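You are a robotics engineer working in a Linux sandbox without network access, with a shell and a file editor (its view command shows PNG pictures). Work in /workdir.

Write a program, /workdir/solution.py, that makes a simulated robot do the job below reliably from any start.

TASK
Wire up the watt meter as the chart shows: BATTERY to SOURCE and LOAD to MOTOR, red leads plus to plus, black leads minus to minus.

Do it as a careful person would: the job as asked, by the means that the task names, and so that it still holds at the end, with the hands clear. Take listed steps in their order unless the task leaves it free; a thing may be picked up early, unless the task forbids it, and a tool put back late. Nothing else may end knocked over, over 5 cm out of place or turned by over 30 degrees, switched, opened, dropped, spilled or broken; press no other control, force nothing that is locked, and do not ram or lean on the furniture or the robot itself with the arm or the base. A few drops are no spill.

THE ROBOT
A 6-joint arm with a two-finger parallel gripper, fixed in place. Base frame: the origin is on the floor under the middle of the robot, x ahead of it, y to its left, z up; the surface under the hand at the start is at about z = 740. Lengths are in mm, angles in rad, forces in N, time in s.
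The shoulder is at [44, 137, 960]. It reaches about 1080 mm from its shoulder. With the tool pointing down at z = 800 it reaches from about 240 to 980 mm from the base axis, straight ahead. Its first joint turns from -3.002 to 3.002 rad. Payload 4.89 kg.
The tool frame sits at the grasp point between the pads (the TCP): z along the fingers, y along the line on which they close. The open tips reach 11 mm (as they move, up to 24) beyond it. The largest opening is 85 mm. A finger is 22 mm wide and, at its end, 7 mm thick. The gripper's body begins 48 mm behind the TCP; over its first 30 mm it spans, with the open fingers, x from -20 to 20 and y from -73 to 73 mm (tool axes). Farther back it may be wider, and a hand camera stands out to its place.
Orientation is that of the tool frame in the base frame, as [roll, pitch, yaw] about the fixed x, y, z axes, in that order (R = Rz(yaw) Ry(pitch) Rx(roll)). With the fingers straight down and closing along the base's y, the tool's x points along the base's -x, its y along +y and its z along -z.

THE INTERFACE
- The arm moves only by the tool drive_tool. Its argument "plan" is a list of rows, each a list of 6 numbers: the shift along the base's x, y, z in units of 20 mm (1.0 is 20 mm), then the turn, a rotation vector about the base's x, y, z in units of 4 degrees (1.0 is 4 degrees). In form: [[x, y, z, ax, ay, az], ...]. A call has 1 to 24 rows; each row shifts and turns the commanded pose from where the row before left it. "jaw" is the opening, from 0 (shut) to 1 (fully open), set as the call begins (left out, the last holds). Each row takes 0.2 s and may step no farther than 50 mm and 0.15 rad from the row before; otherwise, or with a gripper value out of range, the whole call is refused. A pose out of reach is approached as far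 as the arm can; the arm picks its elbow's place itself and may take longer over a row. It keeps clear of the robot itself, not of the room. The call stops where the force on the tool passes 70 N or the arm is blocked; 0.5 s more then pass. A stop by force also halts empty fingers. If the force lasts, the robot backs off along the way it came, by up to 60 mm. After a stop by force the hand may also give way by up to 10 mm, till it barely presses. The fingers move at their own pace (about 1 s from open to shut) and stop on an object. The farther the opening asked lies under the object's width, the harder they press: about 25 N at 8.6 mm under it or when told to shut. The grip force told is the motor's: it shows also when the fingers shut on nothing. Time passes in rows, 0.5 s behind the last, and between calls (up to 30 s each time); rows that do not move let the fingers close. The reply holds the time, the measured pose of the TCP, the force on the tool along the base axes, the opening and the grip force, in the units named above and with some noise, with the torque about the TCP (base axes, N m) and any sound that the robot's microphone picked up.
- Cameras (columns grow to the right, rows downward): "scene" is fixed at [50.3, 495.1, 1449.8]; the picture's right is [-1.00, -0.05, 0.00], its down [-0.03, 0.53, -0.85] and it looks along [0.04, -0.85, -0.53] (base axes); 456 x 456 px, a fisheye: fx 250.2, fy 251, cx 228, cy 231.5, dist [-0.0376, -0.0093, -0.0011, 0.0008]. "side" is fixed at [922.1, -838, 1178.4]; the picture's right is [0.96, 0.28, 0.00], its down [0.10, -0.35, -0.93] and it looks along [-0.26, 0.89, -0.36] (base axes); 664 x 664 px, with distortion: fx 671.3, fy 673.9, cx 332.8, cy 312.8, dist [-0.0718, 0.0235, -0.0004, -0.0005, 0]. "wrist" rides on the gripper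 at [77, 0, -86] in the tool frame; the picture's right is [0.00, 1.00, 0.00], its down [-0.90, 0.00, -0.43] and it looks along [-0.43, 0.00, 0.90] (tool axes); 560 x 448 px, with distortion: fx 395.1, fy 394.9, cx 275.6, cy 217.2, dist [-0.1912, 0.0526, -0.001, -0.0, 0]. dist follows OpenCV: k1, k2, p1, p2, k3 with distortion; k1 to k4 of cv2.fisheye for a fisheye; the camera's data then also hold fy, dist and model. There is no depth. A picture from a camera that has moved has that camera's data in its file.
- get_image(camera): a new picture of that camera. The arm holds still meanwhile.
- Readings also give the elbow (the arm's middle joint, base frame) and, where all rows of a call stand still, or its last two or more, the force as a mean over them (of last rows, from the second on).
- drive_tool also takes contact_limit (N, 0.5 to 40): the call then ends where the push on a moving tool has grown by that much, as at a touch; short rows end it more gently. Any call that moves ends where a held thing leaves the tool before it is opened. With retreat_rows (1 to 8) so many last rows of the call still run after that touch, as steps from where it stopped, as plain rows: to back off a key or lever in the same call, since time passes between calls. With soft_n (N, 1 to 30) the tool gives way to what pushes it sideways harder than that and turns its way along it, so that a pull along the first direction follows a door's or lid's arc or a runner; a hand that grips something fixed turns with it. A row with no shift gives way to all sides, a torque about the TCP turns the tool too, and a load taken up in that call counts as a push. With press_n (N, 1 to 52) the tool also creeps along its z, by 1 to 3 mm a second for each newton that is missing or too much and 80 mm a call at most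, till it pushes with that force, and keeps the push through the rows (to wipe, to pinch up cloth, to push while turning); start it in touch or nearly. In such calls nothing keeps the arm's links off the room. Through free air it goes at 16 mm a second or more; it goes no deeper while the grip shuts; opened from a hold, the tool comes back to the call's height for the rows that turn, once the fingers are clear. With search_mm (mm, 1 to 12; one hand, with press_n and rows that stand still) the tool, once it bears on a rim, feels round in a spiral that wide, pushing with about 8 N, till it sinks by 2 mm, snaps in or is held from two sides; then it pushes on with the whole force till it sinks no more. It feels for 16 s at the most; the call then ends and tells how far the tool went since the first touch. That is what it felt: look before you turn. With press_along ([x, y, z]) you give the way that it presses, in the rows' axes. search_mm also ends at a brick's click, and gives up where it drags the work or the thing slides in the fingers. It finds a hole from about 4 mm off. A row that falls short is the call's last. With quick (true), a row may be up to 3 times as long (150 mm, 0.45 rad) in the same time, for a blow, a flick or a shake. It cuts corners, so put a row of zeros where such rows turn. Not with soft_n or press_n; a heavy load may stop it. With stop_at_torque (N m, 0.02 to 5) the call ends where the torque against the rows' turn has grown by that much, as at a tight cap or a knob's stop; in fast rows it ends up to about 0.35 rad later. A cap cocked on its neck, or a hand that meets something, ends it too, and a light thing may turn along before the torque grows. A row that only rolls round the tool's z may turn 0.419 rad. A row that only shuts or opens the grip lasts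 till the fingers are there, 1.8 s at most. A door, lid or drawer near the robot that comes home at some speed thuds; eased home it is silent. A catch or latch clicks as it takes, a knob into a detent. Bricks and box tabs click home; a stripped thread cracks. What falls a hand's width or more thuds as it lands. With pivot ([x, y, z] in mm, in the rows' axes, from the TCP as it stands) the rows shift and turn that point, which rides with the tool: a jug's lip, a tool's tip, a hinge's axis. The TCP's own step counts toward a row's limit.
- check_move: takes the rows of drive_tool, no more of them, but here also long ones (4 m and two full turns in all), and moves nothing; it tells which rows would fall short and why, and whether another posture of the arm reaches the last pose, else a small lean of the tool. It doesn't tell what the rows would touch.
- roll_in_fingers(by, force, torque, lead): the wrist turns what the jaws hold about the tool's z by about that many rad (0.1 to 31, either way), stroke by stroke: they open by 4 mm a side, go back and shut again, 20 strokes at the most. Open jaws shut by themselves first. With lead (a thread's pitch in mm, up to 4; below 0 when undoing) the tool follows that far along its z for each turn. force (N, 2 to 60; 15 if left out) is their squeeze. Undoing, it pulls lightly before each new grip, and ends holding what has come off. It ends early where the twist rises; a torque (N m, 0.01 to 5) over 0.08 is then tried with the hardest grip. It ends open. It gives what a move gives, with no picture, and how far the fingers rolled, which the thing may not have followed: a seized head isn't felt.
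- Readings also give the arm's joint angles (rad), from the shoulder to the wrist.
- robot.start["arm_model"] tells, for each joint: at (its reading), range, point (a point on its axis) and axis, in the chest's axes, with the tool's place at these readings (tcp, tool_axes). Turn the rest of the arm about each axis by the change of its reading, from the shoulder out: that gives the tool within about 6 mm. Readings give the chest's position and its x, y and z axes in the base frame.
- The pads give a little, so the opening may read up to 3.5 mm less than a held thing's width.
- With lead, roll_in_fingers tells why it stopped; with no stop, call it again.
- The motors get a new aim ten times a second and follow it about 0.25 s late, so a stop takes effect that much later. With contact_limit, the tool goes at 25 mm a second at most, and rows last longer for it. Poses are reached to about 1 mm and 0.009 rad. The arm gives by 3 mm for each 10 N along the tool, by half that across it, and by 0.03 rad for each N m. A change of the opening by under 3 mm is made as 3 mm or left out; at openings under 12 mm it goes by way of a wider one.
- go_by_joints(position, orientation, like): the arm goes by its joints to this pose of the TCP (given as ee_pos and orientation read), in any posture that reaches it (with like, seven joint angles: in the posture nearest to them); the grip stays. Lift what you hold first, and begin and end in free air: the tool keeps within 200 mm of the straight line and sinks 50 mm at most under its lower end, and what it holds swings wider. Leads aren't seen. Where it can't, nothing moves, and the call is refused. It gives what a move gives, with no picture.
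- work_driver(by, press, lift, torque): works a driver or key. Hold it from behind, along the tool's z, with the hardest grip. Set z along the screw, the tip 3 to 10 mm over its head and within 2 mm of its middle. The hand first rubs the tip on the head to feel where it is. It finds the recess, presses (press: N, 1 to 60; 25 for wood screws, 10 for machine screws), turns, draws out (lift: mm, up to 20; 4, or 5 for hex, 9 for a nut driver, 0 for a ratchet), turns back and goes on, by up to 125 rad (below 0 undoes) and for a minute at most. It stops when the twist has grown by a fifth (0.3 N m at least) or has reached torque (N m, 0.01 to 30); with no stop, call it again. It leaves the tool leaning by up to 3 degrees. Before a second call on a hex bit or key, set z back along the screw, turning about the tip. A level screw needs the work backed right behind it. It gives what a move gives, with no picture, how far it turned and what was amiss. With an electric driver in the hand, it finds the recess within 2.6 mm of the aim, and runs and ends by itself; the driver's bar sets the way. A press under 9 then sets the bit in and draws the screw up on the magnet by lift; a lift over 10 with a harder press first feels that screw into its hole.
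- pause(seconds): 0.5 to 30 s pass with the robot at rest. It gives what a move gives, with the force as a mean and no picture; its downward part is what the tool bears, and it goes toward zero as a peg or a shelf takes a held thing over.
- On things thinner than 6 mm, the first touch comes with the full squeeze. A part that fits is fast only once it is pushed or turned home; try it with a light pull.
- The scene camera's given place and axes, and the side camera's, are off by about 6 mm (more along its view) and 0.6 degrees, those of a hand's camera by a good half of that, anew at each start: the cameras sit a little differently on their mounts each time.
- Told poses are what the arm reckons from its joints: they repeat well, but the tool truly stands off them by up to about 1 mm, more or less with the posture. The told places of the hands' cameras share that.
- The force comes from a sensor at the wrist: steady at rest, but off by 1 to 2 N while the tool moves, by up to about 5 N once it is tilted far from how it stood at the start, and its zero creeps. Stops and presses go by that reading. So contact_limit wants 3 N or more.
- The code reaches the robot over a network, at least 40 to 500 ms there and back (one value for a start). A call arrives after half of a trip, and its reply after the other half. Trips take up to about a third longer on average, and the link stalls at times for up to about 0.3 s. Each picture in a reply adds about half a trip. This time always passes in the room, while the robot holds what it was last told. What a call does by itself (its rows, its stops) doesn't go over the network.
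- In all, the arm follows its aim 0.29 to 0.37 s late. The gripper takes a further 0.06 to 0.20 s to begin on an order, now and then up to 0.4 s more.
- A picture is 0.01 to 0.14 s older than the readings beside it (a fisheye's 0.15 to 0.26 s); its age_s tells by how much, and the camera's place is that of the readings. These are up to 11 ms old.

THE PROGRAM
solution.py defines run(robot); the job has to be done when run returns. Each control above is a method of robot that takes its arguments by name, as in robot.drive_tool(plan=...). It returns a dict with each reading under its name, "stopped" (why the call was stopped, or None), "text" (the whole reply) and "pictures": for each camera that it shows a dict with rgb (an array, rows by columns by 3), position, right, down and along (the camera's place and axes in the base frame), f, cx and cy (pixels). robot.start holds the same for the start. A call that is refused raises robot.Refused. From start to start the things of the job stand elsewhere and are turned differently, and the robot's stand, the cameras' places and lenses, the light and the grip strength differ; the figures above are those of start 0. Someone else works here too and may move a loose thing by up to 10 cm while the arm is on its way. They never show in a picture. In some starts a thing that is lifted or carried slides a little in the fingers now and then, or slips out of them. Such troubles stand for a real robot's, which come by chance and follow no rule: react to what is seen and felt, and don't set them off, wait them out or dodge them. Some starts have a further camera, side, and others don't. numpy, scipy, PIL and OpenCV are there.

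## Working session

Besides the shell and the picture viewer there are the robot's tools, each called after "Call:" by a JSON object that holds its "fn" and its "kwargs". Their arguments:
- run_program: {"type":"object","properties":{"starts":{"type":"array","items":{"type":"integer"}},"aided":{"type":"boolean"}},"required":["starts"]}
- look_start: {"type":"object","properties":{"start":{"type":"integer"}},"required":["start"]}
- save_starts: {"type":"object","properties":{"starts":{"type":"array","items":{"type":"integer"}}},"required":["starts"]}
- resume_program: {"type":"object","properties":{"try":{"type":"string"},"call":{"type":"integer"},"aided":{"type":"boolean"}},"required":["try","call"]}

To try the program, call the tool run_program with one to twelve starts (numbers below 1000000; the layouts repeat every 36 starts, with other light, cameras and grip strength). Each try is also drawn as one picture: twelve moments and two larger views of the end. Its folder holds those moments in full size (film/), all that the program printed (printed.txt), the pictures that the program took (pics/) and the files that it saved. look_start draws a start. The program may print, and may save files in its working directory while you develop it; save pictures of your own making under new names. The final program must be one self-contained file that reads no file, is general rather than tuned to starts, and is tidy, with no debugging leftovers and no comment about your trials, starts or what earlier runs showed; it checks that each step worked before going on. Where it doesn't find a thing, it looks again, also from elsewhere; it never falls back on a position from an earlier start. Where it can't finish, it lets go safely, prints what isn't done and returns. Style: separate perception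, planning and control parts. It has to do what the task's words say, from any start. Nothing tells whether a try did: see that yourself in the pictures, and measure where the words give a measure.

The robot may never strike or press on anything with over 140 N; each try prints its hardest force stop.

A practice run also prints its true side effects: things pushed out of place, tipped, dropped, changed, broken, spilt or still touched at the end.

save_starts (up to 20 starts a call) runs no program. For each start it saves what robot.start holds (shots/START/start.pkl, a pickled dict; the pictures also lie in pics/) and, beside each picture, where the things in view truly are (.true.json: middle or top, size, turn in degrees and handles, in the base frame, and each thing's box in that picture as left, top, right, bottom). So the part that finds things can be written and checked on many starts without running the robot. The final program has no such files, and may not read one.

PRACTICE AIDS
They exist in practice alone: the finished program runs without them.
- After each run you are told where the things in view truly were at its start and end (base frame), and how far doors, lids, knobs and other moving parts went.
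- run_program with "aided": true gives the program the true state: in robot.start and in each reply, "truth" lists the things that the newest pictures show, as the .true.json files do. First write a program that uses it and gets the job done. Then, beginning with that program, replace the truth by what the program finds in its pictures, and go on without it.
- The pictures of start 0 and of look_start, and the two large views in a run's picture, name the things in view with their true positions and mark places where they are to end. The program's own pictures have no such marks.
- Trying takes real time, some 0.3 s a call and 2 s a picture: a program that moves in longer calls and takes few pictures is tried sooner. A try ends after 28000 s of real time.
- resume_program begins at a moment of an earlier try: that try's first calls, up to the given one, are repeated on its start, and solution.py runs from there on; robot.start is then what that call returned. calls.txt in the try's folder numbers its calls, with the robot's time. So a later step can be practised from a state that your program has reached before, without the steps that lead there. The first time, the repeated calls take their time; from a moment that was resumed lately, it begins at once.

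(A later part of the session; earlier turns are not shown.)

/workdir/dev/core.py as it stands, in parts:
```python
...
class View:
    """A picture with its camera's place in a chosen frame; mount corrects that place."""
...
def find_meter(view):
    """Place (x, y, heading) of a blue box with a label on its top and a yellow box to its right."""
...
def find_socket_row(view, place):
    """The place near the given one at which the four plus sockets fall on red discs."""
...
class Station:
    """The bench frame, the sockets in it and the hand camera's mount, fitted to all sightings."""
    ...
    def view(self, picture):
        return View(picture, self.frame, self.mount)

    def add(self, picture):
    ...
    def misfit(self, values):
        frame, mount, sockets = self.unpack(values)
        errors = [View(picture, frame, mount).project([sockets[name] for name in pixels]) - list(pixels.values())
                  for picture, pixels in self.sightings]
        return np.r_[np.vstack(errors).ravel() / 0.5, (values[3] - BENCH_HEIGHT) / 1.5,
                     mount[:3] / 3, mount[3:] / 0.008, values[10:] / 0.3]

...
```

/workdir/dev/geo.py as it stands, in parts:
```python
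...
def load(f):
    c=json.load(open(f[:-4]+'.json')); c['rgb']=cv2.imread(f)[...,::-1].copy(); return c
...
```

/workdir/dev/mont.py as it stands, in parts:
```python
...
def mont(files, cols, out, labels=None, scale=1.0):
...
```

```bash
cd /workdir && ls && ls src dev runs && cat src/00_head.py src/10_view.py src/20_station.py
```

```text
__pycache__
dev
pics
runs
shots
solution.py
src
start0
view
dev:
build.sh
core.py
geo.py
head.py
kin.py
lay.py
mont.py
t1.py
t2.py
t3.py
t4.py
t5.py
t6.py

runs:
003_start0
004_start0
005_start37
005_start39
005_start41
005_start44
005_start48
005_start51
005_start52
005_start54
005_start57
005_start60
005_start65
005_start69
006_start0

src:
00_head.py
10_view.py
20_station.py
"""Wire up the watt meter: BATTERY to SOURCE and LOAD to MOTOR, red on plus, black on minus.

The program finds the three boxes, measures their sockets with the hand camera (calibrating that
camera on the way) and then repeats: look at the leads, choose a plug and its socket, pick the plug
up, push it home.  It ends when a fresh look shows every lead between its two sockets.

Lengths are in mm, forces in N, angles in degrees.  The bench frame has its origin on the bench top
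under the middle of the meter's front; x runs to the right along the row of boxes, y into the
sockets, z up.  A heading is an angle about z, counted from y towards -x.
"""
import itertools
from dataclasses import dataclass, field
from functools import cached_property

import cv2
import numpy as np
from scipy.optimize import least_squares
from scipy.spatial.transform import Rotation

# ======================================================================================
# The things of the job
# ======================================================================================

X, Y, Z = np.eye(3)
BENCH_HEIGHT = 740.0

SOCKETS = {"BATTERY +": -194, "BATTERY -": -156, "SOURCE +": -62, "SOURCE -": -24,
           "LOAD +": 24, "LOAD -": 62, "MOTOR +": 156, "MOTOR -": 194}    # x of each socket
SOCKET_HEIGHT = 38.0
SOCKET_RADIUS = 9.5
CHART = [("BATTERY +", "SOURCE +"), ("BATTERY -", "SOURCE -"),
         ("LOAD +", "MOTOR +"), ("LOAD -", "MOTOR -")]                     # left end, right end

METER_HEIGHT = 80.0
BOXES = [((-223, 0, 0), (-127, 70, 90)), ((-81, 0, 0), (81, 70, METER_HEIGHT)),
         ((127, 0, 0), (223, 70, 76)), ((156, 15, 76), (194, 53, 125))]    # opposite corners

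PIN, GRIP_END, PLUG_LENGTH = 14.0, 44.0, 54.0    # from the pin's tip: grip starts, taper starts, end
PIN_RADIUS, PLUG_RADIUS, TAIL_RADIUS, CABLE_RADIUS = 2.0, 6.0, 3.0, 2.0
CABLE_LENGTH = 250.0


def colour_of(socket):
    return "red" if socket.endswith("+") else "black"


# ======================================================================================
# Geometry
# ======================================================================================

def unit(v):
    return v / np.linalg.norm(v, axis=-1, keepdims=True)


def turn(axis, degrees):
    return Rotation.from_rotvec(np.radians(degrees) * np.asarray(axis, float)).as_matrix()


def direction(heading, pitch=0.0):
    return turn(Z, heading) @ turn(X, pitch) @ Y


def grid(*ranges):
    """All combinations of the given values, with the coordinates in the last axis."""
    return np.stack(np.meshgrid(*ranges, indexing="ij"), -1).astype(float)


@dataclass
class Pose:
    p: np.ndarray = field(default_factory=lambda: np.zeros(3))
    R: np.ndarray = field(default_factory=lambda: np.eye(3))

    def __matmul__(self, other):
        if isinstance(other, Pose):
            return Pose(self.p + self.R @ other.p, self.R @ other.R)
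        return np.asarray(other, float) @ self.R.T + self.p

    @property
    def inverse(self):
        return Pose(-self.p @ self.R, self.R.T)

    def shifted(self, by):
        return Pose(self.p + by, self.R)

    def way_to(self, other):
        """The shift and the rotation vector (rad) that lead from this pose to the other."""
        return other.p - self.p, Rotation.from_matrix(other.R @ self.R.T).as_rotvec()


def hand_axes(heading=0.0, tilt=0.0, roll=0.0):
    """Fingers down, camera behind them; tilt swings the finger tips ahead, roll to the right."""
    return turn(Z, heading) @ turn(Y, -roll) @ turn(X, tilt) @ np.array([-Y, -X, -Z]).T


# ======================================================================================
# Perception: pictures
# ======================================================================================

def ramp(values, low, high):
    return np.clip((values - low) / (high - low), 0, 1)


class Colours:
    """Colour maps of one picture, freed of its colour cast."""

    def __init__(self, rgb):
        rgb = cv2.GaussianBlur(np.asarray(rgb, np.float32), (0, 0), 0.6)
        pixels = rgb[::4, ::4].reshape(-1, 3) + 4
        pixels = pixels[pixels.sum(1) > 0.45 * np.percentile(pixels.sum(1), 90)]
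        chroma, cast = np.log(pixels / pixels[:, 1:2]), np.zeros(3)
        for limit in (0.4, 0.2, 0.1):
            grey = np.linalg.norm(chroma - cast, axis=1) < limit
            cast = np.median(chroma[grey], axis=0) if grey.any() else cast
        self.rgb = (rgb * 140 / (np.exp(cast) * np.median(pixels[:, 1]))).astype(np.float32)
        self.r, self.g, self.b = cv2.split(self.rgb)

    @cached_property
    def red(self):
        return ramp((self.r - np.maximum(self.g, self.b)) / (self.r + 10), 0.12, 0.45)

    @cached_property
    def gold(self):
        return ramp((np.minimum(self.r, self.g) - self.b) / (self.r + 10), 0.07, 0.27)

    @cached_property
    def blue(self):
        return ramp((self.b - self.r) / (self.b + 10), 0.12, 0.3)

    @cached_property
    def black(self):
        value = self.rgb.max(2)
        surround = cv2.morphologyEx(cv2.blur(value, (3, 3)), cv2.MORPH_CLOSE, np.ones((45, 45), np.uint8))
        return ramp(value / (cv2.blur(surround, (15, 15)) + 1), 0.75, 0.42) * (1 - self.red)


class View:
    """A picture with its camera's place in a chosen frame; mount corrects that place."""

    def __init__(self, picture, frame=Pose(), mount=np.zeros(6)):
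        self.picture = picture
        axes = np.array([picture["right"], picture["down"], picture["along"]], float).T
        told = Pose(np.array(picture["position"], float), Rotation.from_matrix(axes).as_matrix())
        self.pose = frame.inverse @ told @ Pose(mount[:3], Rotation.from_rotvec(mount[3:]).as_matrix())
        self.focal = np.array([picture["f"], picture.get("fy", picture["f"])], float)
        self.centre = np.array([picture["cx"], picture["cy"]], float)
        self.dist = np.pad(np.array(picture.get("dist", []), float), (0, 5))
        self.size = np.array(np.shape(picture["rgb"])[1::-1])

    @cached_property
    def colours(self):
        return Colours(self.picture["rgb"])

    def project(self, points):
        x, y, z = np.moveaxis(self.pose.inverse @ points, -1, 0)
        k = self.dist
        if self.picture.get("model") == "fisheye":
            radius = np.hypot(x, y) + 1e-9
            angle = np.arctan2(radius, z)
            scale = angle * np.polyval([k[3], k[2], k[1], k[0], 1], angle ** 2) / radius
            flat = np.stack([x * scale, y * scale], -1)
        else:
            x, y = x / np.maximum(z, 1), y / np.maximum(z, 1)
            rr = x * x + y * y
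            scale = np.polyval([k[4], k[1], k[0], 1], np.minimum(rr, 2))
            flat = np.stack([x * scale + 2 * k[2] * x * y + k[3] * (rr + 2 * x * x),
                             y * scale + 2 * k[3] * x * y + k[2] * (rr + 2 * y * y)], -1)
        return np.where((z > 1)[..., None], flat * self.focal + self.centre, -1e3)

    def shows(self, points, margin=5):
        pixels = self.project(points)
        return np.all((pixels > margin) & (pixels < self.size - 1 - margin), axis=-1)

    def sample(self, image, points):
        return pixel_values(image, self.project(points))


def pixel_values(image, pixels):
    """Interpolated values of an image at pixels of any shape; zero outside of it."""
    count, width = pixels.size // 2, 512
    flat = np.zeros((-(-max(count, 1) // width) * width, 2), np.float32)
    flat[:count] = np.clip(pixels.reshape(-1, 2), -1e4, 1e4)
    values = cv2.remap(image, flat.reshape(-1, width, 2), None, cv2.INTER_LINEAR)
    return values.reshape(len(flat), -1)[:count].reshape(pixels.shape[:-1] + image.shape[2:])


# ======================================================================================
# Perception: the boxes and their sockets
# ======================================================================================

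def placed(points, places):
    """Points of the bench frame in the base frame, for each of the places (x, y, heading)."""
    angle = np.radians(places[..., 2:3])
    cos, sin = np.cos(angle), np.sin(angle)
    x = places[..., 0:1] + cos * points[:, 0] - sin * points[:, 1]
    y = places[..., 1:2] + sin * points[:, 0] + cos * points[:, 1]
    return np.stack([x, y, np.broadcast_to(BENCH_HEIGHT + points[:, 2], x.shape)], -1)


def bench_frame(place, height=BENCH_HEIGHT):
    return Pose(np.array([place[0], place[1], height]), turn(Z, place[2]))


def find_meter(view):
    """Place (x, y, heading) of a blue box with a label on its top and a yellow box to its right."""
    top = [METER_HEIGHT]
    rim = np.vstack([grid([-75, 75], [10, 25, 45, 60], top).reshape(-1, 3),
                     grid(range(-60, 61, 20), [2], top).reshape(-1, 3)])
    label = grid(range(-56, 57, 16), [20, 36, 52], top).reshape(-1, 3)
    motor = grid([137, 148, 202, 213], [8, 24, 40], top).reshape(-1, 3)
    blue, gold = view.colours.blue, view.colours.gold

    def best(places):
        places = places.reshape(-1, 3)
        outline = view.sample(blue, placed(rim, places)).mean(1) - view.sample(blue, placed(label, places)).mean(1)
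        score = outline * view.sample(gold, placed(motor, places)).mean(1)
        return places[score.argmax()], score.max()

    spots = grid(range(-1100, 1101, 8), range(-1100, 1101, 8), [BENCH_HEIGHT + METER_HEIGHT]).reshape(-1, 3)
    spots = spots[(view.sample(blue, spots) > 0.5) & (np.hypot(spots[:, 0], spots[:, 1]) > 350)]
    if not len(spots):
        return None
    places = spots[:, None] * [1, 1, 0] + np.arange(0, 360, 6)[:, None] * Z
    places = places[view.sample(gold, placed(motor[::4], places)).max(-1) > 0.5]
    if not len(places):
        return None
    place, score = best(best(places)[0] + grid(range(-12, 13, 3), range(-12, 13, 3), range(-5, 6)))
    return place if score > 0.5 else None


def find_socket_row(view, place):
    """The place near the given one at which the four plus sockets fall on red discs."""
    angles = np.radians(range(0, 360, 45))
    ring = np.outer(np.cos(angles), X) + np.outer(np.sin(angles), Z)
    centres = [x * X + SOCKET_HEIGHT * Z for name, x in SOCKETS.items() if colour_of(name) == "red"]
    points = np.vstack([centre + radius * ring for centre in centres for radius in (6.5, 13)])
    score = 0
    for reach, step in ((40, 4), (4, 1)):
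        shifts = np.arange(-reach, reach + 1, step)
        places = (place + grid(shifts, shifts, shifts / 5)).reshape(-1, 3)
        red = view.sample(view.colours.red, placed(points, places)).reshape(len(places), 4, 2, -1).mean(-1)
        contrast = red[..., 0] - red[..., 1]
        index = contrast.mean(1).argmax()
        place, score = places[index], contrast[index].min()
    return place if score > 0.3 else None


def find_disc(view, centre, spokes=range(0, 360, 6), reach=3.5):
    """Centre of a socket's disc on the boxes' front, from its edge along the given spokes."""
    angles = np.radians(spokes)
    outward = np.outer(np.cos(angles), X) + np.outer(np.sin(angles), Z)
    design = np.c_[outward[:, 0], outward[:, 2], np.ones(len(angles))]
    for span in (reach, 1.5):
        radii = SOCKET_RADIUS + np.arange(-span - 0.5, span + 0.55, 0.1)
        points = centre + outward[:, None] * radii[:, None]
        if not view.shows(points).all():
            return None
        profile = view.sample(view.colours.rgb, points)
        rise = (profile[:, 10:] - profile[:, :-10]) @ unit(np.median(profile[:, -1] - profile[:, 0], axis=0) + 1e-6)
        edge = radii[5:-5][rise.argmax(1)] - SOCKET_RADIUS
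        fit = least_squares(lambda v: np.r_[design @ v - edge, v[2]], np.zeros(3), loss="cauchy", f_scale=0.25)
        centre = centre + fit.x[0] * X + fit.x[1] * Z
    agree = (np.abs(fit.fun[:-1]) < 0.5) & (rise.max(1) > 5)
    return centre if agree.mean() > 0.75 and abs(fit.x[2]) < 0.8 else None


class Station:
    """The bench frame, the sockets in it and the hand camera's mount, fitted to all sightings."""

    def __init__(self, place):
        self.values = np.r_[place, BENCH_HEIGHT, np.zeros(6), np.zeros(3 * len(SOCKETS))]
        self.sightings = []
        self.frame, self.mount, self.sockets = self.unpack(self.values)

    @staticmethod
    def unpack(values):
        offsets = values[10:].reshape(-1, 3)
        sockets = {name: x * X + SOCKET_HEIGHT * Z + offset for (name, x), offset in zip(SOCKETS.items(), offsets)}
        return bench_frame(values[:3], values[3]), values[4:10], sockets

    def view(self, picture):
        return View(picture, self.frame, self.mount)

    def add(self, picture):
        view = self.view(picture)
        discs = {name: find_disc(view, centre) for name, centre in self.sockets.items()}
        pixels = {name: view.project(disc) for name, disc in discs.items() if disc is not None}
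        if pixels:
            self.sightings.append((picture, pixels))
            self.values = least_squares(self.misfit, self.values, loss="soft_l1", x_scale="jac").x
            self.frame, self.mount, self.sockets = self.unpack(self.values)

    def misfit(self, values):
        frame, mount, sockets = self.unpack(values)
        errors = [View(picture, frame, mount).project([sockets[name] for name in pixels]) - list(pixels.values())
                  for picture, pixels in self.sightings]
        return np.r_[np.vstack(errors).ravel() / 0.5, (values[3] - BENCH_HEIGHT) / 1.5,
                     mount[:3] / 3, mount[3:] / 0.008, values[10:] / 0.3]

    def is_measured(self):
        return all(sum(name in pixels for _, pixels in self.sightings) >= 2 for name in SOCKETS)
```

```bash
cd /workdir && cat dev/build.sh dev/geo.py dev/head.py dev/kin.py dev/mont.py
```

```text
#!/bin/bash
# build.sh [extra dev files...]: concatenates the parts into solution.py
cd /workdir; cat src/*.py > dev/core.py; cat dev/core.py "$@" > solution.py; python3 -m py_compile solution.py
import numpy as np, cv2
def project(cam,P):
    P=np.atleast_2d(np.asarray(P,float))-np.array(cam['position'])
    R=np.array([cam['right'],cam['down'],cam['along']],float)
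    Q=P@R.T
    d=np.array(cam['dist'],float)
    if cam['model']=='fisheye':
        r=np.hypot(Q[:,0],Q[:,1])+1e-9; th=np.arctan2(r,Q[:,2])
        td=th*(1+d[0]*th**2+d[1]*th**4+d[2]*th**6+d[3]*th**8)
        x=Q[:,0]/r*td; y=Q[:,1]/r*td
    else:
        a=Q[:,0]/Q[:,2]; b=Q[:,1]/Q[:,2]; r2=a*a+b*b
        k=1+d[0]*r2+d[1]*r2**2+d[4]*r2**3
        x=a*k+2*d[2]*a*b+d[3]*(r2+2*a*a); y=b*k+d[2]*(r2+2*b*b)+2*d[3]*a*b
    return np.stack([cam['f']*x+cam['cx'],cam['fy']*y+cam['cy']],1)
import json, glob
def load(f):
    c=json.load(open(f[:-4]+'.json')); c['rgb']=cv2.imread(f)[...,::-1].copy(); return c
def rays(cam,uv):
    K=np.array([[cam['f'],0,cam['cx']],[0,cam['fy'],cam['cy']],[0,0,1]])
    uv=np.asarray(uv,float).reshape(-1,1,2)
    if cam['model']=='fisheye': x=cv2.fisheye.undistortPoints(uv,K,np.array(cam['dist'],float)).reshape(-1,2)
    else: x=cv2.undistortPointsIter(uv,K,np.array(cam['dist'],float),None,None,(3,30,1e-8)).reshape(-1,2)
    R=np.array([cam['right'],cam['down'],cam['along']],float)
    d=np.c_[x,np.ones(len(x))]@R
    return d/np.linalg.norm(d,axis=1)[:,None]
def tri(obs):
    A=np.zeros((3,3));b=np.zeros(3)
    for c,uv in obs:
        d=rays(c,uv)[0]; M=np.eye(3)-np.outer(d,d); A+=M; b+=M@np.array(c['position'])
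    return np.linalg.solve(A,b)
def rectify(cam,o,ex,ey,xr,yr,res):
    xs=np.arange(xr[0],xr[1]+1e-6,res); ys=np.arange(yr[0],yr[1]+1e-6,res)
    X,Y=np.meshgrid(xs,ys)
    P=o+X[...,None]*ex+Y[...,None]*ey
    uv=project(cam,P.reshape(-1,3)).reshape(*X.shape,2).astype(np.float32)
    return cv2.remap(cam['rgb'],uv[...,0],uv[...,1],cv2.INTER_CUBIC)
from scipy.spatial.transform import Rotation as Rot
from scipy.optimize import least_squares
def adjust(c,m):
    R=np.array([c['right'],c['down'],c['along']],float)
    U,_,V=np.linalg.svd(R); R=U@V
    d=dict(c); d['position']=np.array(c['position'])+m[:3]@R
    R2=Rot.from_rotvec(m[3:6]).as_matrix().T@R
    d['right'],d['down'],d['along']=R2
    if len(m)>6: d['f']=c['f']*(1+m[6]); d['fy']=c['fy']*(1+m[6])
    if len(m)>7: d['cx']=c['cx']+m[7]; d['cy']=c['cy']+m[8]
    if len(m)>9: d['dist']=np.array(c['dist'])+[m[9],0,0,0,0]
    return d
def disc(cam,P,u,z):
    res=0.25
    for it in range(3):
        im=rectify(cam,P,u,-z,(-16,16),(-16,16),res).astype(np.float32)
        im=cv2.GaussianBlur(im,(0,0),1.0)
        a=np.linspace(0,2*np.pi,60,endpoint=False); r=np.arange(6,14,0.1)
        X=(64+np.outer(np.cos(a),r)/res).astype(np.float32);Y=(64+np.outer(np.sin(a),r)/res).astype(np.float32)
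        p=cv2.remap(im,X,Y,cv2.INTER_LINEAR)
        g=np.linalg.norm(p[:,6:]-p[:,:-6],axis=2); k=g.argmax(1); rr=r[3:-3][k]
        A=np.c_[np.cos(a),np.sin(a),np.ones(60)]
        s=least_squares(lambda x:A@x-rr,[0,0,10],loss='cauchy',f_scale=0.2)
        P=P+s.x[0]*u-s.x[1]*z
    return project(cam,P)[0],s.x[2],(np.abs(s.fun)<0.4).mean()
import numpy as np, pickle, time
from scipy.spatial.transform import Rotation as Rot
np.set_printoptions(suppress=True,precision=2,linewidth=200)
R0=np.diag([-1.,1,-1]); Z=np.array([0,0,1.])
def ori(yaw,tilt=0,roll=0): return Rot.from_euler('z',yaw,degrees=True).as_matrix()@Rot.from_euler('x',roll,degrees=True).as_matrix()@Rot.from_euler('y',-tilt,degrees=True).as_matrix()@R0
def hd(a): return np.array([np.cos(np.radians(a)),np.sin(np.radians(a)),0])
class Arm:
    def __init__(s,robot):
        s.r=robot; s.last=robot.start; s.sync()
    def sync(s): s.cp,s.cR=s.p,s.R
    @property
    def p(s): return np.array(s.last['ee_pos'],float)
    @property
    def R(s): return Rot.from_euler('xyz',s.last['orientation']).as_matrix()
    def rep(s,tag):
        l=s.last
        extra=[x for x in l['text'].split('\n') if x.split(':')[0] not in('t','ee_pos','orientation','force','wrist_torque','grip_width','grasp_force','joint angles','elbow','chest position','chest axes',"joints allow a turn about the tool's z of")]
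        print(tag,'t',l['t'],l['ee_pos'],'err',s.p-s.cp,np.degrees(Rot.from_matrix(s.R@s.cR.T).as_rotvec()),'F',l['force'],'T',l['wrist_torque'],'w',l['grip_width'],l['grasp_force'],l['stopped'],extra)
    def move(s,p,R=None,step=40,tag='',hold=0,**kw):
        R=s.cR if R is None else R
        d=np.array(p)-s.cp; w=Rot.from_matrix(R@s.cR.T).as_rotvec()
        n=int(max(1,np.ceil(np.linalg.norm(d)/step),np.ceil(np.linalg.norm(w)/0.12)))
        rows=[list(d/n/20)+list(np.degrees(w)/n/4)]*n+[[0]*6]*hold
        for i in range(0,len(rows),24):
            s.last=s.r.drive_tool(plan=rows[i:i+24],**kw)
            if s.last['stopped']: break
        s.cp,s.cR=np.array(p,float),R
        s.rep(tag)
        if s.last['stopped']: s.sync()
    def snap(s,c='wrist'):
        r=s.r.get_image(camera=c); s.truth=r.get('truth'); return r['pictures'][c]
    def plugs(s):
        for t in s.truth or []:
            if 'plug' in t['name']: print('   ',t['name'][:5],t['centre'],t['yaw'],t['tilt'],end=';')
        print()
import numpy as np, pickle
from scipy.spatial.transform import Rotation as Rot
class Kin:
    def __init__(s,start):
        m=start['arm_model']; keep=[i for i,a in enumerate(m['axis']) if np.any(a)]
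        s.keep=keep; s.at=np.array(m['at'])[keep]; s.rng=np.array(m['range'])[keep]
        s.pt=np.array(m['point'])[keep]+start['chest position']; s.ax=np.array(m['axis'])[keep]; s.ax/=np.linalg.norm(s.ax,axis=1)[:,None]
        s.tcp=np.array(m['tcp'])+start['chest position']; s.R=np.array(m['tool_axes']).T
    def fk(s,q):
        R=np.eye(3);t=np.zeros(3);P=[];A=[]
        for p,a,d in zip(s.pt,s.ax,q-s.at):
            P.append(R@p+t);A.append(R@a)
            r=Rot.from_rotvec(a*d).as_matrix(); t=t+R@(p-r@p); R=R@r
        return R@s.tcp+t,R@s.R,np.array(P),np.array(A)
    def ik(s,p,R,q=None):
        q=s.at.copy() if q is None else q.copy()
        for i in range(60):
            p0,R0,P,A=s.fk(q)
            e=np.r_[(p-p0)/300,Rot.from_matrix(R@R0.T).as_rotvec()]
            J=np.r_[np.cross(A,p0-P).T/300,A.T]
            d=np.linalg.solve(J.T@J+1e-3*np.eye(6),J.T@e); d*=min(1,0.3/np.abs(d).max()); q=np.clip(q+d,*s.rng.T)
        return q,np.linalg.norm(e[:3])*300,P
import cv2, numpy as np, sys, os
def mont(files, cols, out, labels=None, scale=1.0):
    ims=[cv2.imread(f) if isinstance(f,str) else f for f in files]
    ims=[i for i in ims if i is not None]
    h=int(max(i.shape[0] for i in ims)*scale); w=int(max(i.shape[1] for i in ims)*scale)
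    rows=(len(ims)+cols-1)//cols
    M=np.zeros((rows*h,cols*w,3),np.uint8)
    for k,i in enumerate(ims):
        if scale!=1: i=cv2.resize(i,None,fx=scale,fy=scale,interpolation=cv2.INTER_AREA if scale<1 else cv2.INTER_CUBIC)[:h,:w]
        i=i.copy()
        if labels: cv2.putText(i,str(labels[k]),(5,20),0,0.7,(0,255,255),2)
        M[(k//cols)*h:(k//cols)*h+i.shape[0],(k%cols)*w:(k%cols)*w+i.shape[1]]=i
    cv2.imwrite(out,M)
```

View /workdir/start0/pics/000_side.png

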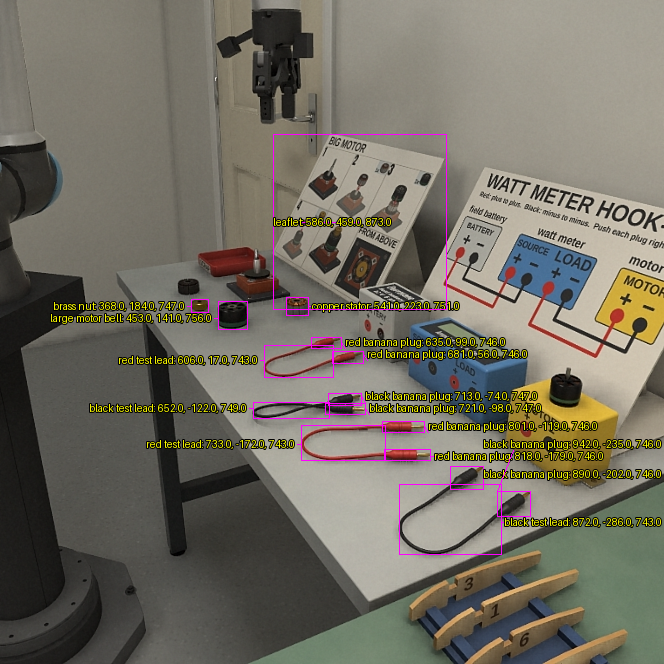

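```bash
cd /workdir && ls runs/003_start0 runs/003_start0/pics runs/006_start0/pics; cat shots/0/pics/000_side.true.json | head -c 2500; cat dev/t3.py; cat dev/t6.py; cat dev/lay.py; ls view
```

```text
runs/003_start0:
calls.txt
film
film.png
pics
printed.txt
shots.pkl
solution.py

runs/003_start0/pics:
000_scene.json
000_scene.png
000_side.json
000_side.png
000_wrist.json
000_wrist.png
002_wrist.json
002_wrist.png
005_wrist.json
005_wrist.png
007_wrist.json
007_wrist.png
009_wrist.json
009_wrist.png
012_wrist.json
012_wrist.png
014_wrist.json
014_wrist.png
017_wrist.json
017_wrist.png
019_wrist.json
019_wrist.png
023_wrist.json
023_wrist.png
026_wrist.json
026_wrist.png
030_wrist.json
030_wrist.png
034_wrist.json
034_wrist.png
035_side.json
035_side.png

runs/006_start0/pics:
000_scene.json
000_scene.png
000_side.json
000_side.png
000_wrist.json
000_wrist.png
009_wrist.json
009_wrist.png
011_wrist.json
011_wrist.png
013_wrist.json
013_wrist.png
016_wrist.json
016_wrist.png
018_wrist.json
018_wrist.png
021_wrist.json
021_wrist.png
023_wrist.json
023_wrist.png
025_wrist.json
025_wrist.png
028_wrist.json
028_wrist.png
030_wrist.json
030_wrist.png
032_wrist.json
032_wrist.png
035_wrist.json
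035_wrist.png
037_wrist.json
037_wrist.png
039_wrist.json
039_wrist.png
042_wrist.json
042_wrist.png
044_wrist.json
044_wrist.png
046_wrist.json
046_wrist.png
049_wrist.json
049_wrist.png
051_wrist.json
051_wrist.png
053_wrist.json
053_wrist.png
056_wrist.json
056_wrist.png
058_wrist.json
058_wrist.png
061_wrist.json
061_wrist.png
063_wrist.json
063_wrist.png
065_wrist.json
065_wrist.png
068_wrist.json
068_wrist.png
070_wrist.json
070_wrist.png
072_wrist.json
072_wrist.png
075_wrist.json
075_wrist.png
077_wrist.json
077_wrist.png
079_wrist.json
079_wrist.png
082_wrist.json
082_wrist.png
084_wrist.json
084_wrist.png
086_wrist.json
086_wrist.png
089_wrist.json
089_wrist.png
091_wrist.json
091_wrist.png
093_wrist.json
093_wrist.png
096_wrist.json
096_wrist.png
098_wrist.json
098_wrist.png
101_wrist.json
101_wrist.png
103_wrist.json
103_wrist.png
105_wrist.json
105_wrist.png
108_wrist.json
108_wrist.png
110_wrist.json
110_wrist.png
112_wrist.json
112_wrist.png
115_wrist.json
115_wrist.png
{"time_s": 0.0, "things": [{"name": "red test lead", "centre": [606.0, 17.0, 743.0], "corners": [[569.0, 3.0, 742.0], [601.0, -25.0, 742.0], [664.0, 38.0, 746.0], [619.0, 80.0, 746.0]], "top_z": 746.0, "box": [264, 345, 333, 377]}, {"name": "red banana plug", "centre": [635.0, 99.0, 746.0], "size": [12.0, 12.0, 52.0], "yaw": -40.0, "tilt": 90, "foot_top_z": [740.0, 752.0], "box": [311, 337, 341, 348]}, {"name": "red banana plug", "centre": [681.0, 56.0, 746.0], "size": [12.0, 12.0, 52.0], "yaw": -43.0, "tilt": 90, "foot_top_z": [740.0, 752.0], "box": [332, 351, 363, 363]}, {"name": "black test lead", "centre": [652.0, -122.0, 749.0], "corners": [[619.0, -152.0, 749.0], [696.0, -100.0, 745.0], [698.0, -94.0, 749.0], [611.0, -121.0, 742.0]], "top_z": 756.0, "box": [253, 402, 329, 418]}, {"name":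 "black banana plug", "centre": [713.0, -74.0, 747.0], "size": [12.0, 12.0, 52.0], "yaw": 144.0, "tilt": 84, "foot_top_z": [737.0, 757.0], "box": [328, 393, 361, 405]}, {"name": "black banana plug", "centre": [721.0, -98.0, 747.0], "size": [12.0, 12.0, 52.0], "yaw": 92.0, "tilt": 94, "foot_top_z": [738.0, 756.0], "box": [325, 403, 365, 414]}, {"name": "red test lead", "centre": [733.0, -172.0, 743.0], "corners": [[707.0, -203.0, 742.0], [794.0, -186.0, 746.0], [777.0, -126.0, 746.0], [694.0, -163.0, 742.0]], "top_z": 746.0, "box": [301, 425, 385, 460]}, {"name": "red banana plug", "centre": [801.0, -119.0, 746.0], "size": [12.0, 12.0, 52.0], "yaw": -74.0, "tilt": 90, "foot_top_z": [740.0, 752.0], "box": [382, 421, 424, 432]}, {"name": "red banana plug", "centre": [818.0, -179.0, 746.0], "size": [12.0, 12.0, 52.0], "yaw": -74.0, "tilt": 90, "foot_top_z": [740.0, 752.0], "box": [384, 449, 430, 460]}, {"name": "black test lead", "centre": [872.0, -286.0, 743.0], "corners": [[834.0, -302.0, 742.0], [870.0, -329.0, 742.0], [929.0, -256.0, 746.0], [876.0, -223.0, 746.0]], "top_z": 746.0, "box": [399, 484, 501, 554]}, {"name": "black banana plug", "centre": [890.0, -202.0, 746.0], "size": [12.0, 12.0, 52.0], "yaw": -33.0, "tilt": 90, "foot_top_z": [740.0, 752.0], "box": [450, 466, 483, 489]}, {"name": "black banana plug", "centre": [942.0, -235.0, 746.0], "size": [12.0, 12.0, 52.0], "yaw": -33.0, "tilt": 90, "foot_top_z": [740.0, 752.0], "box": [497, 491, 530, 516]}, {"name": "copper stator", "centre": [541.0, 223.0, 751.0], "size": [41.0, 41.0, 22.0], "yaw": -45.0, "tilt": 0, "foot_top_z": [740.0, 762.0], "box": [286, 297, 308, 315]}, {"name": "large motor bell", "centre": import sys; sys.path.insert(0,'dev')
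from geo import *; from mont import *
C={int(f[-13:-10]):load(f) for f in sorted(glob.glob('runs/003_start0/pics/*wrist.png'))}
m=np.array([0.82,-3.34,3.37,.0098,.0001,.006])
c0=json.load(open('start0/pics/000_wrist.json'))
Rt=Rot.from_euler('xyz',[3.141,0,-3.14]).as_matrix()
print((np.array(c0['position'])-[526.8,190.7,1086.5])@Rt,[np.array(c0[k])@Rt for k in('right','down','along')])
ims=[]
for i,w in((19,85.3),(23,42.4),(26,25.2)):
    c=dict(C[i]); c['position']=np.array([77.5,0,-86.5]); c['right']=[0,1,0]; c['down']=[-.9028,0,-.4301]; c['along']=[-.4301,0,.9028]
    c=adjust(c,m)
    for s in(1,-1):
        im=rectify(c,np.array([0,s*w/2,0]),np.array([1.,0,0]),np.array([0,0,1.]),(-30,30),(-30,40),0.125)[...,::-1].copy()
        im=np.clip(im*2.0,0,255).astype(np.uint8)
        for k in range(-30,41,10):
            cv2.line(im,(0,(k+30)*8),(480,(k+30)*8),(0,255,255) if k else (0,0,255),1);cv2.line(im,((k+30)*8,0),((k+30)*8,560),(0,255,255) if k else (0,0,255),1)
        ims.append(im)
mont(ims,3,'view/a.png')
import sys,pickle,time,glob; sys.path.insert(0,'dev')
from core import *
from geo import load
np.set_printoptions(suppress=True,precision=0,linewidth=200)
t=time.time()
for i in range(36):
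    s=pickle.load(open(f'shots/{i}/start.pkl','rb'))
    print(i,[find_meter(View(p)) for k,p in s['pictures'].items()].__repr__().replace('array',''))
print(time.time()-t)
for d in sorted(glob.glob('runs/005*')):
    print(d[-2:],[find_meter(View(load(f))) for f in sorted(glob.glob(d+'/pics/*.png'))].__repr__().replace('array',''))
import json, pickle, numpy as np, cv2, sys
sys.path.insert(0,'dev')
from mont import mont
ims=[]
for i in range(36):
    s=pickle.load(open(f'shots/{i}/start.pkl','rb'))
    T=json.load(open(f'shots/{i}/pics/000_scene.true.json'))['things']
    lf=[t for t in T if t['name']=='leaflet']
    print(i,s['ee_pos'],s['orientation'],s['chest position'],list(s['pictures']),[ (t['centre'],t['yaw']) for t in lf], len([t for t in T if 'plug' in t['name']]), sorted(set(t['name'] for t in T if 'plug' not in t['name'] and 'lead' not in t['name']))[5:], s['pictures']['wrist']['f'], s['pictures']['wrist']['rgb'].shape)
    im=np.full((330,330,3),255,np.uint8)
    P=lambda p:(int(165-p[1]*0.3),int(330-(p[0]-150)*0.3))
    for t in T:
        c=(0,0,255) if 'red' in t['name'] else (0,0,0) if 'black' in t['name'] else (0,160,0)
        if 'plug' in t['name']:
            a=np.radians(t['yaw']+90); d=np.array([np.cos(a),np.sin(a),0])*26
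            cv2.line(im,P(np.array(t['centre'])-d),P(np.array(t['centre'])+d),c,3)
        elif 'corners' in t:
            cv2.polylines(im,[np.array([P(p) for p in t['corners']])],True,c,1)
        else: cv2.circle(im,P(t['centre']),4,c,1)
    cv2.circle(im,P(s['ee_pos']),5,(255,0,0),-1)
    cv2.rectangle(im,(0,0),(329,329),(128,128,128),1)
    cv2.putText(im,str(i),(5,20),0,0.7,(200,0,0),2)
    ims.append(im)
mont(ims,6,'view/lay.png')
a.png
b.png
lay.png
scene0.png
side0.png
side1.png
side2.png
wrist0.png
```

```bash
cd /workdir && dev/build.sh && cat > dev/t7.py <<'E'
import sys,pickle,time,glob; sys.path.insert(0,'dev')
from core import *
from geo import load
from mont import mont
np.set_printoptions(suppress=True,precision=3,linewidth=200)
fs=sorted(glob.glob('runs/003_start0/pics/*wrist.png'))
P=[load(f) for f in fs]
st=None
for f,p in zip(fs,P):
    t=time.time()
    if st is None:
        pl=find_meter(View(p)); print(f,pl)
        if pl is None: continue
        pl=find_socket_row(View(p),pl); print(pl)
        if pl is None: continue
        st=Station(pl)
    st.add(p)
    print(f[-13:],st.values[:10],len(st.sightings),len(st.sightings[-1][1]) if st.sightings else 0,time.time()-t, st.view(p).pose.p)
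print(st.values[10:].reshape(-1,3)); print(np.abs(st.misfit(st.values)[:-31]).mean()*0.5)
mont(fs,4,'view/a.png',[f[-13:-10] for f in fs],0.7)
E
python3 dev/t7.py
```

```text
runs/003_start0/pics/000_wrist.png None
runs/003_start0/pics/002_wrist.png [833. -23. 314.]
[840.  -19.  315.4]
002_wrist.png [837.479 -20.517 315.35  740.833  -0.003  -1.366   5.502   0.004   0.002   0.001] 1 4 0.2437610626220703 [ -29.53  -158.489  411.309]
005_wrist.png [837.736 -20.95  315.396 740.84   -0.001  -1.374   5.59    0.004   0.001   0.   ] 2 5 0.08417367935180664 [-160.441 -157.302  279.425]
007_wrist.png [836.684 -23.202 315.092 740.752  -0.056  -1.209   4.886   0.009  -0.001   0.006] 3 7 0.15156865119934082 [ -29.344 -156.451  280.622]
009_wrist.png [836.75  -23.015 315.117 740.746  -0.058  -1.202   4.903   0.009  -0.      0.005] 4 6 0.11783862113952637 [ 100.873 -156.838  282.008]
012_wrist.png [835.01  -24.762 315.113 740.523  -0.006  -3.44    4.067   0.009  -0.      0.005] 5 4 0.23633503913879395 [ 119.165 -149.449  149.375]
014_wrist.png [834.639 -25.004 315.102 740.468   0.042  -3.835   3.921   0.009  -0.      0.006] 6 4 0.1806046962738037 [  -9.317 -149.711  147.949]
017_wrist.png [834.492 -24.542 315.089 740.744   0.411  -3.599   3.73    0.009  -0.      0.006] 7 5 0.2100372314453125 [ -58.997 -148.478  149.373]
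019_wrist.png [834.526 -24.781 315.08  740.744   0.247  -3.709   3.688   0.009  -0.      0.006] 8 3 0.2236006259918213 [-169.764 -149.233  149.927]
023_wrist.png [834.58  -24.969 315.08  740.714   0.129  -3.799   3.708   0.009  -0.      0.006] 9 3 0.2003026008605957 [-169.536 -149.47   148.878]
026_wrist.png [834.512 -24.949 315.076 740.69    0.145  -3.843   3.679   0.009  -0.      0.006] 10 3 0.22094297409057617 [-169.084 -148.862  149.39 ]
030_wrist.png [834.475 -24.936 315.077 740.685   0.193  -3.856   3.687   0.009  -0.      0.006] 11 3 0.28751444816589355 [-169.521 -149.551  148.68 ]
034_wrist.png [834.358 -24.865 315.081 740.666   0.342  -3.873   3.697   0.009  -0.      0.006] 12 3 0.2039041519165039 [-169.933 -149.048  149.582]
[[ 0.069  0.02   0.064]
 [-0.015  0.002  0.075]
 [-0.021 -0.074  0.107]
 [-0.071  0.013 -0.031]
 [-0.012  0.036 -0.092]
 [-0.022  0.008 -0.077]
 [ 0.066 -0.008  0.002]
 [ 0.007  0.    -0.019]]
0.11616369453020724
```

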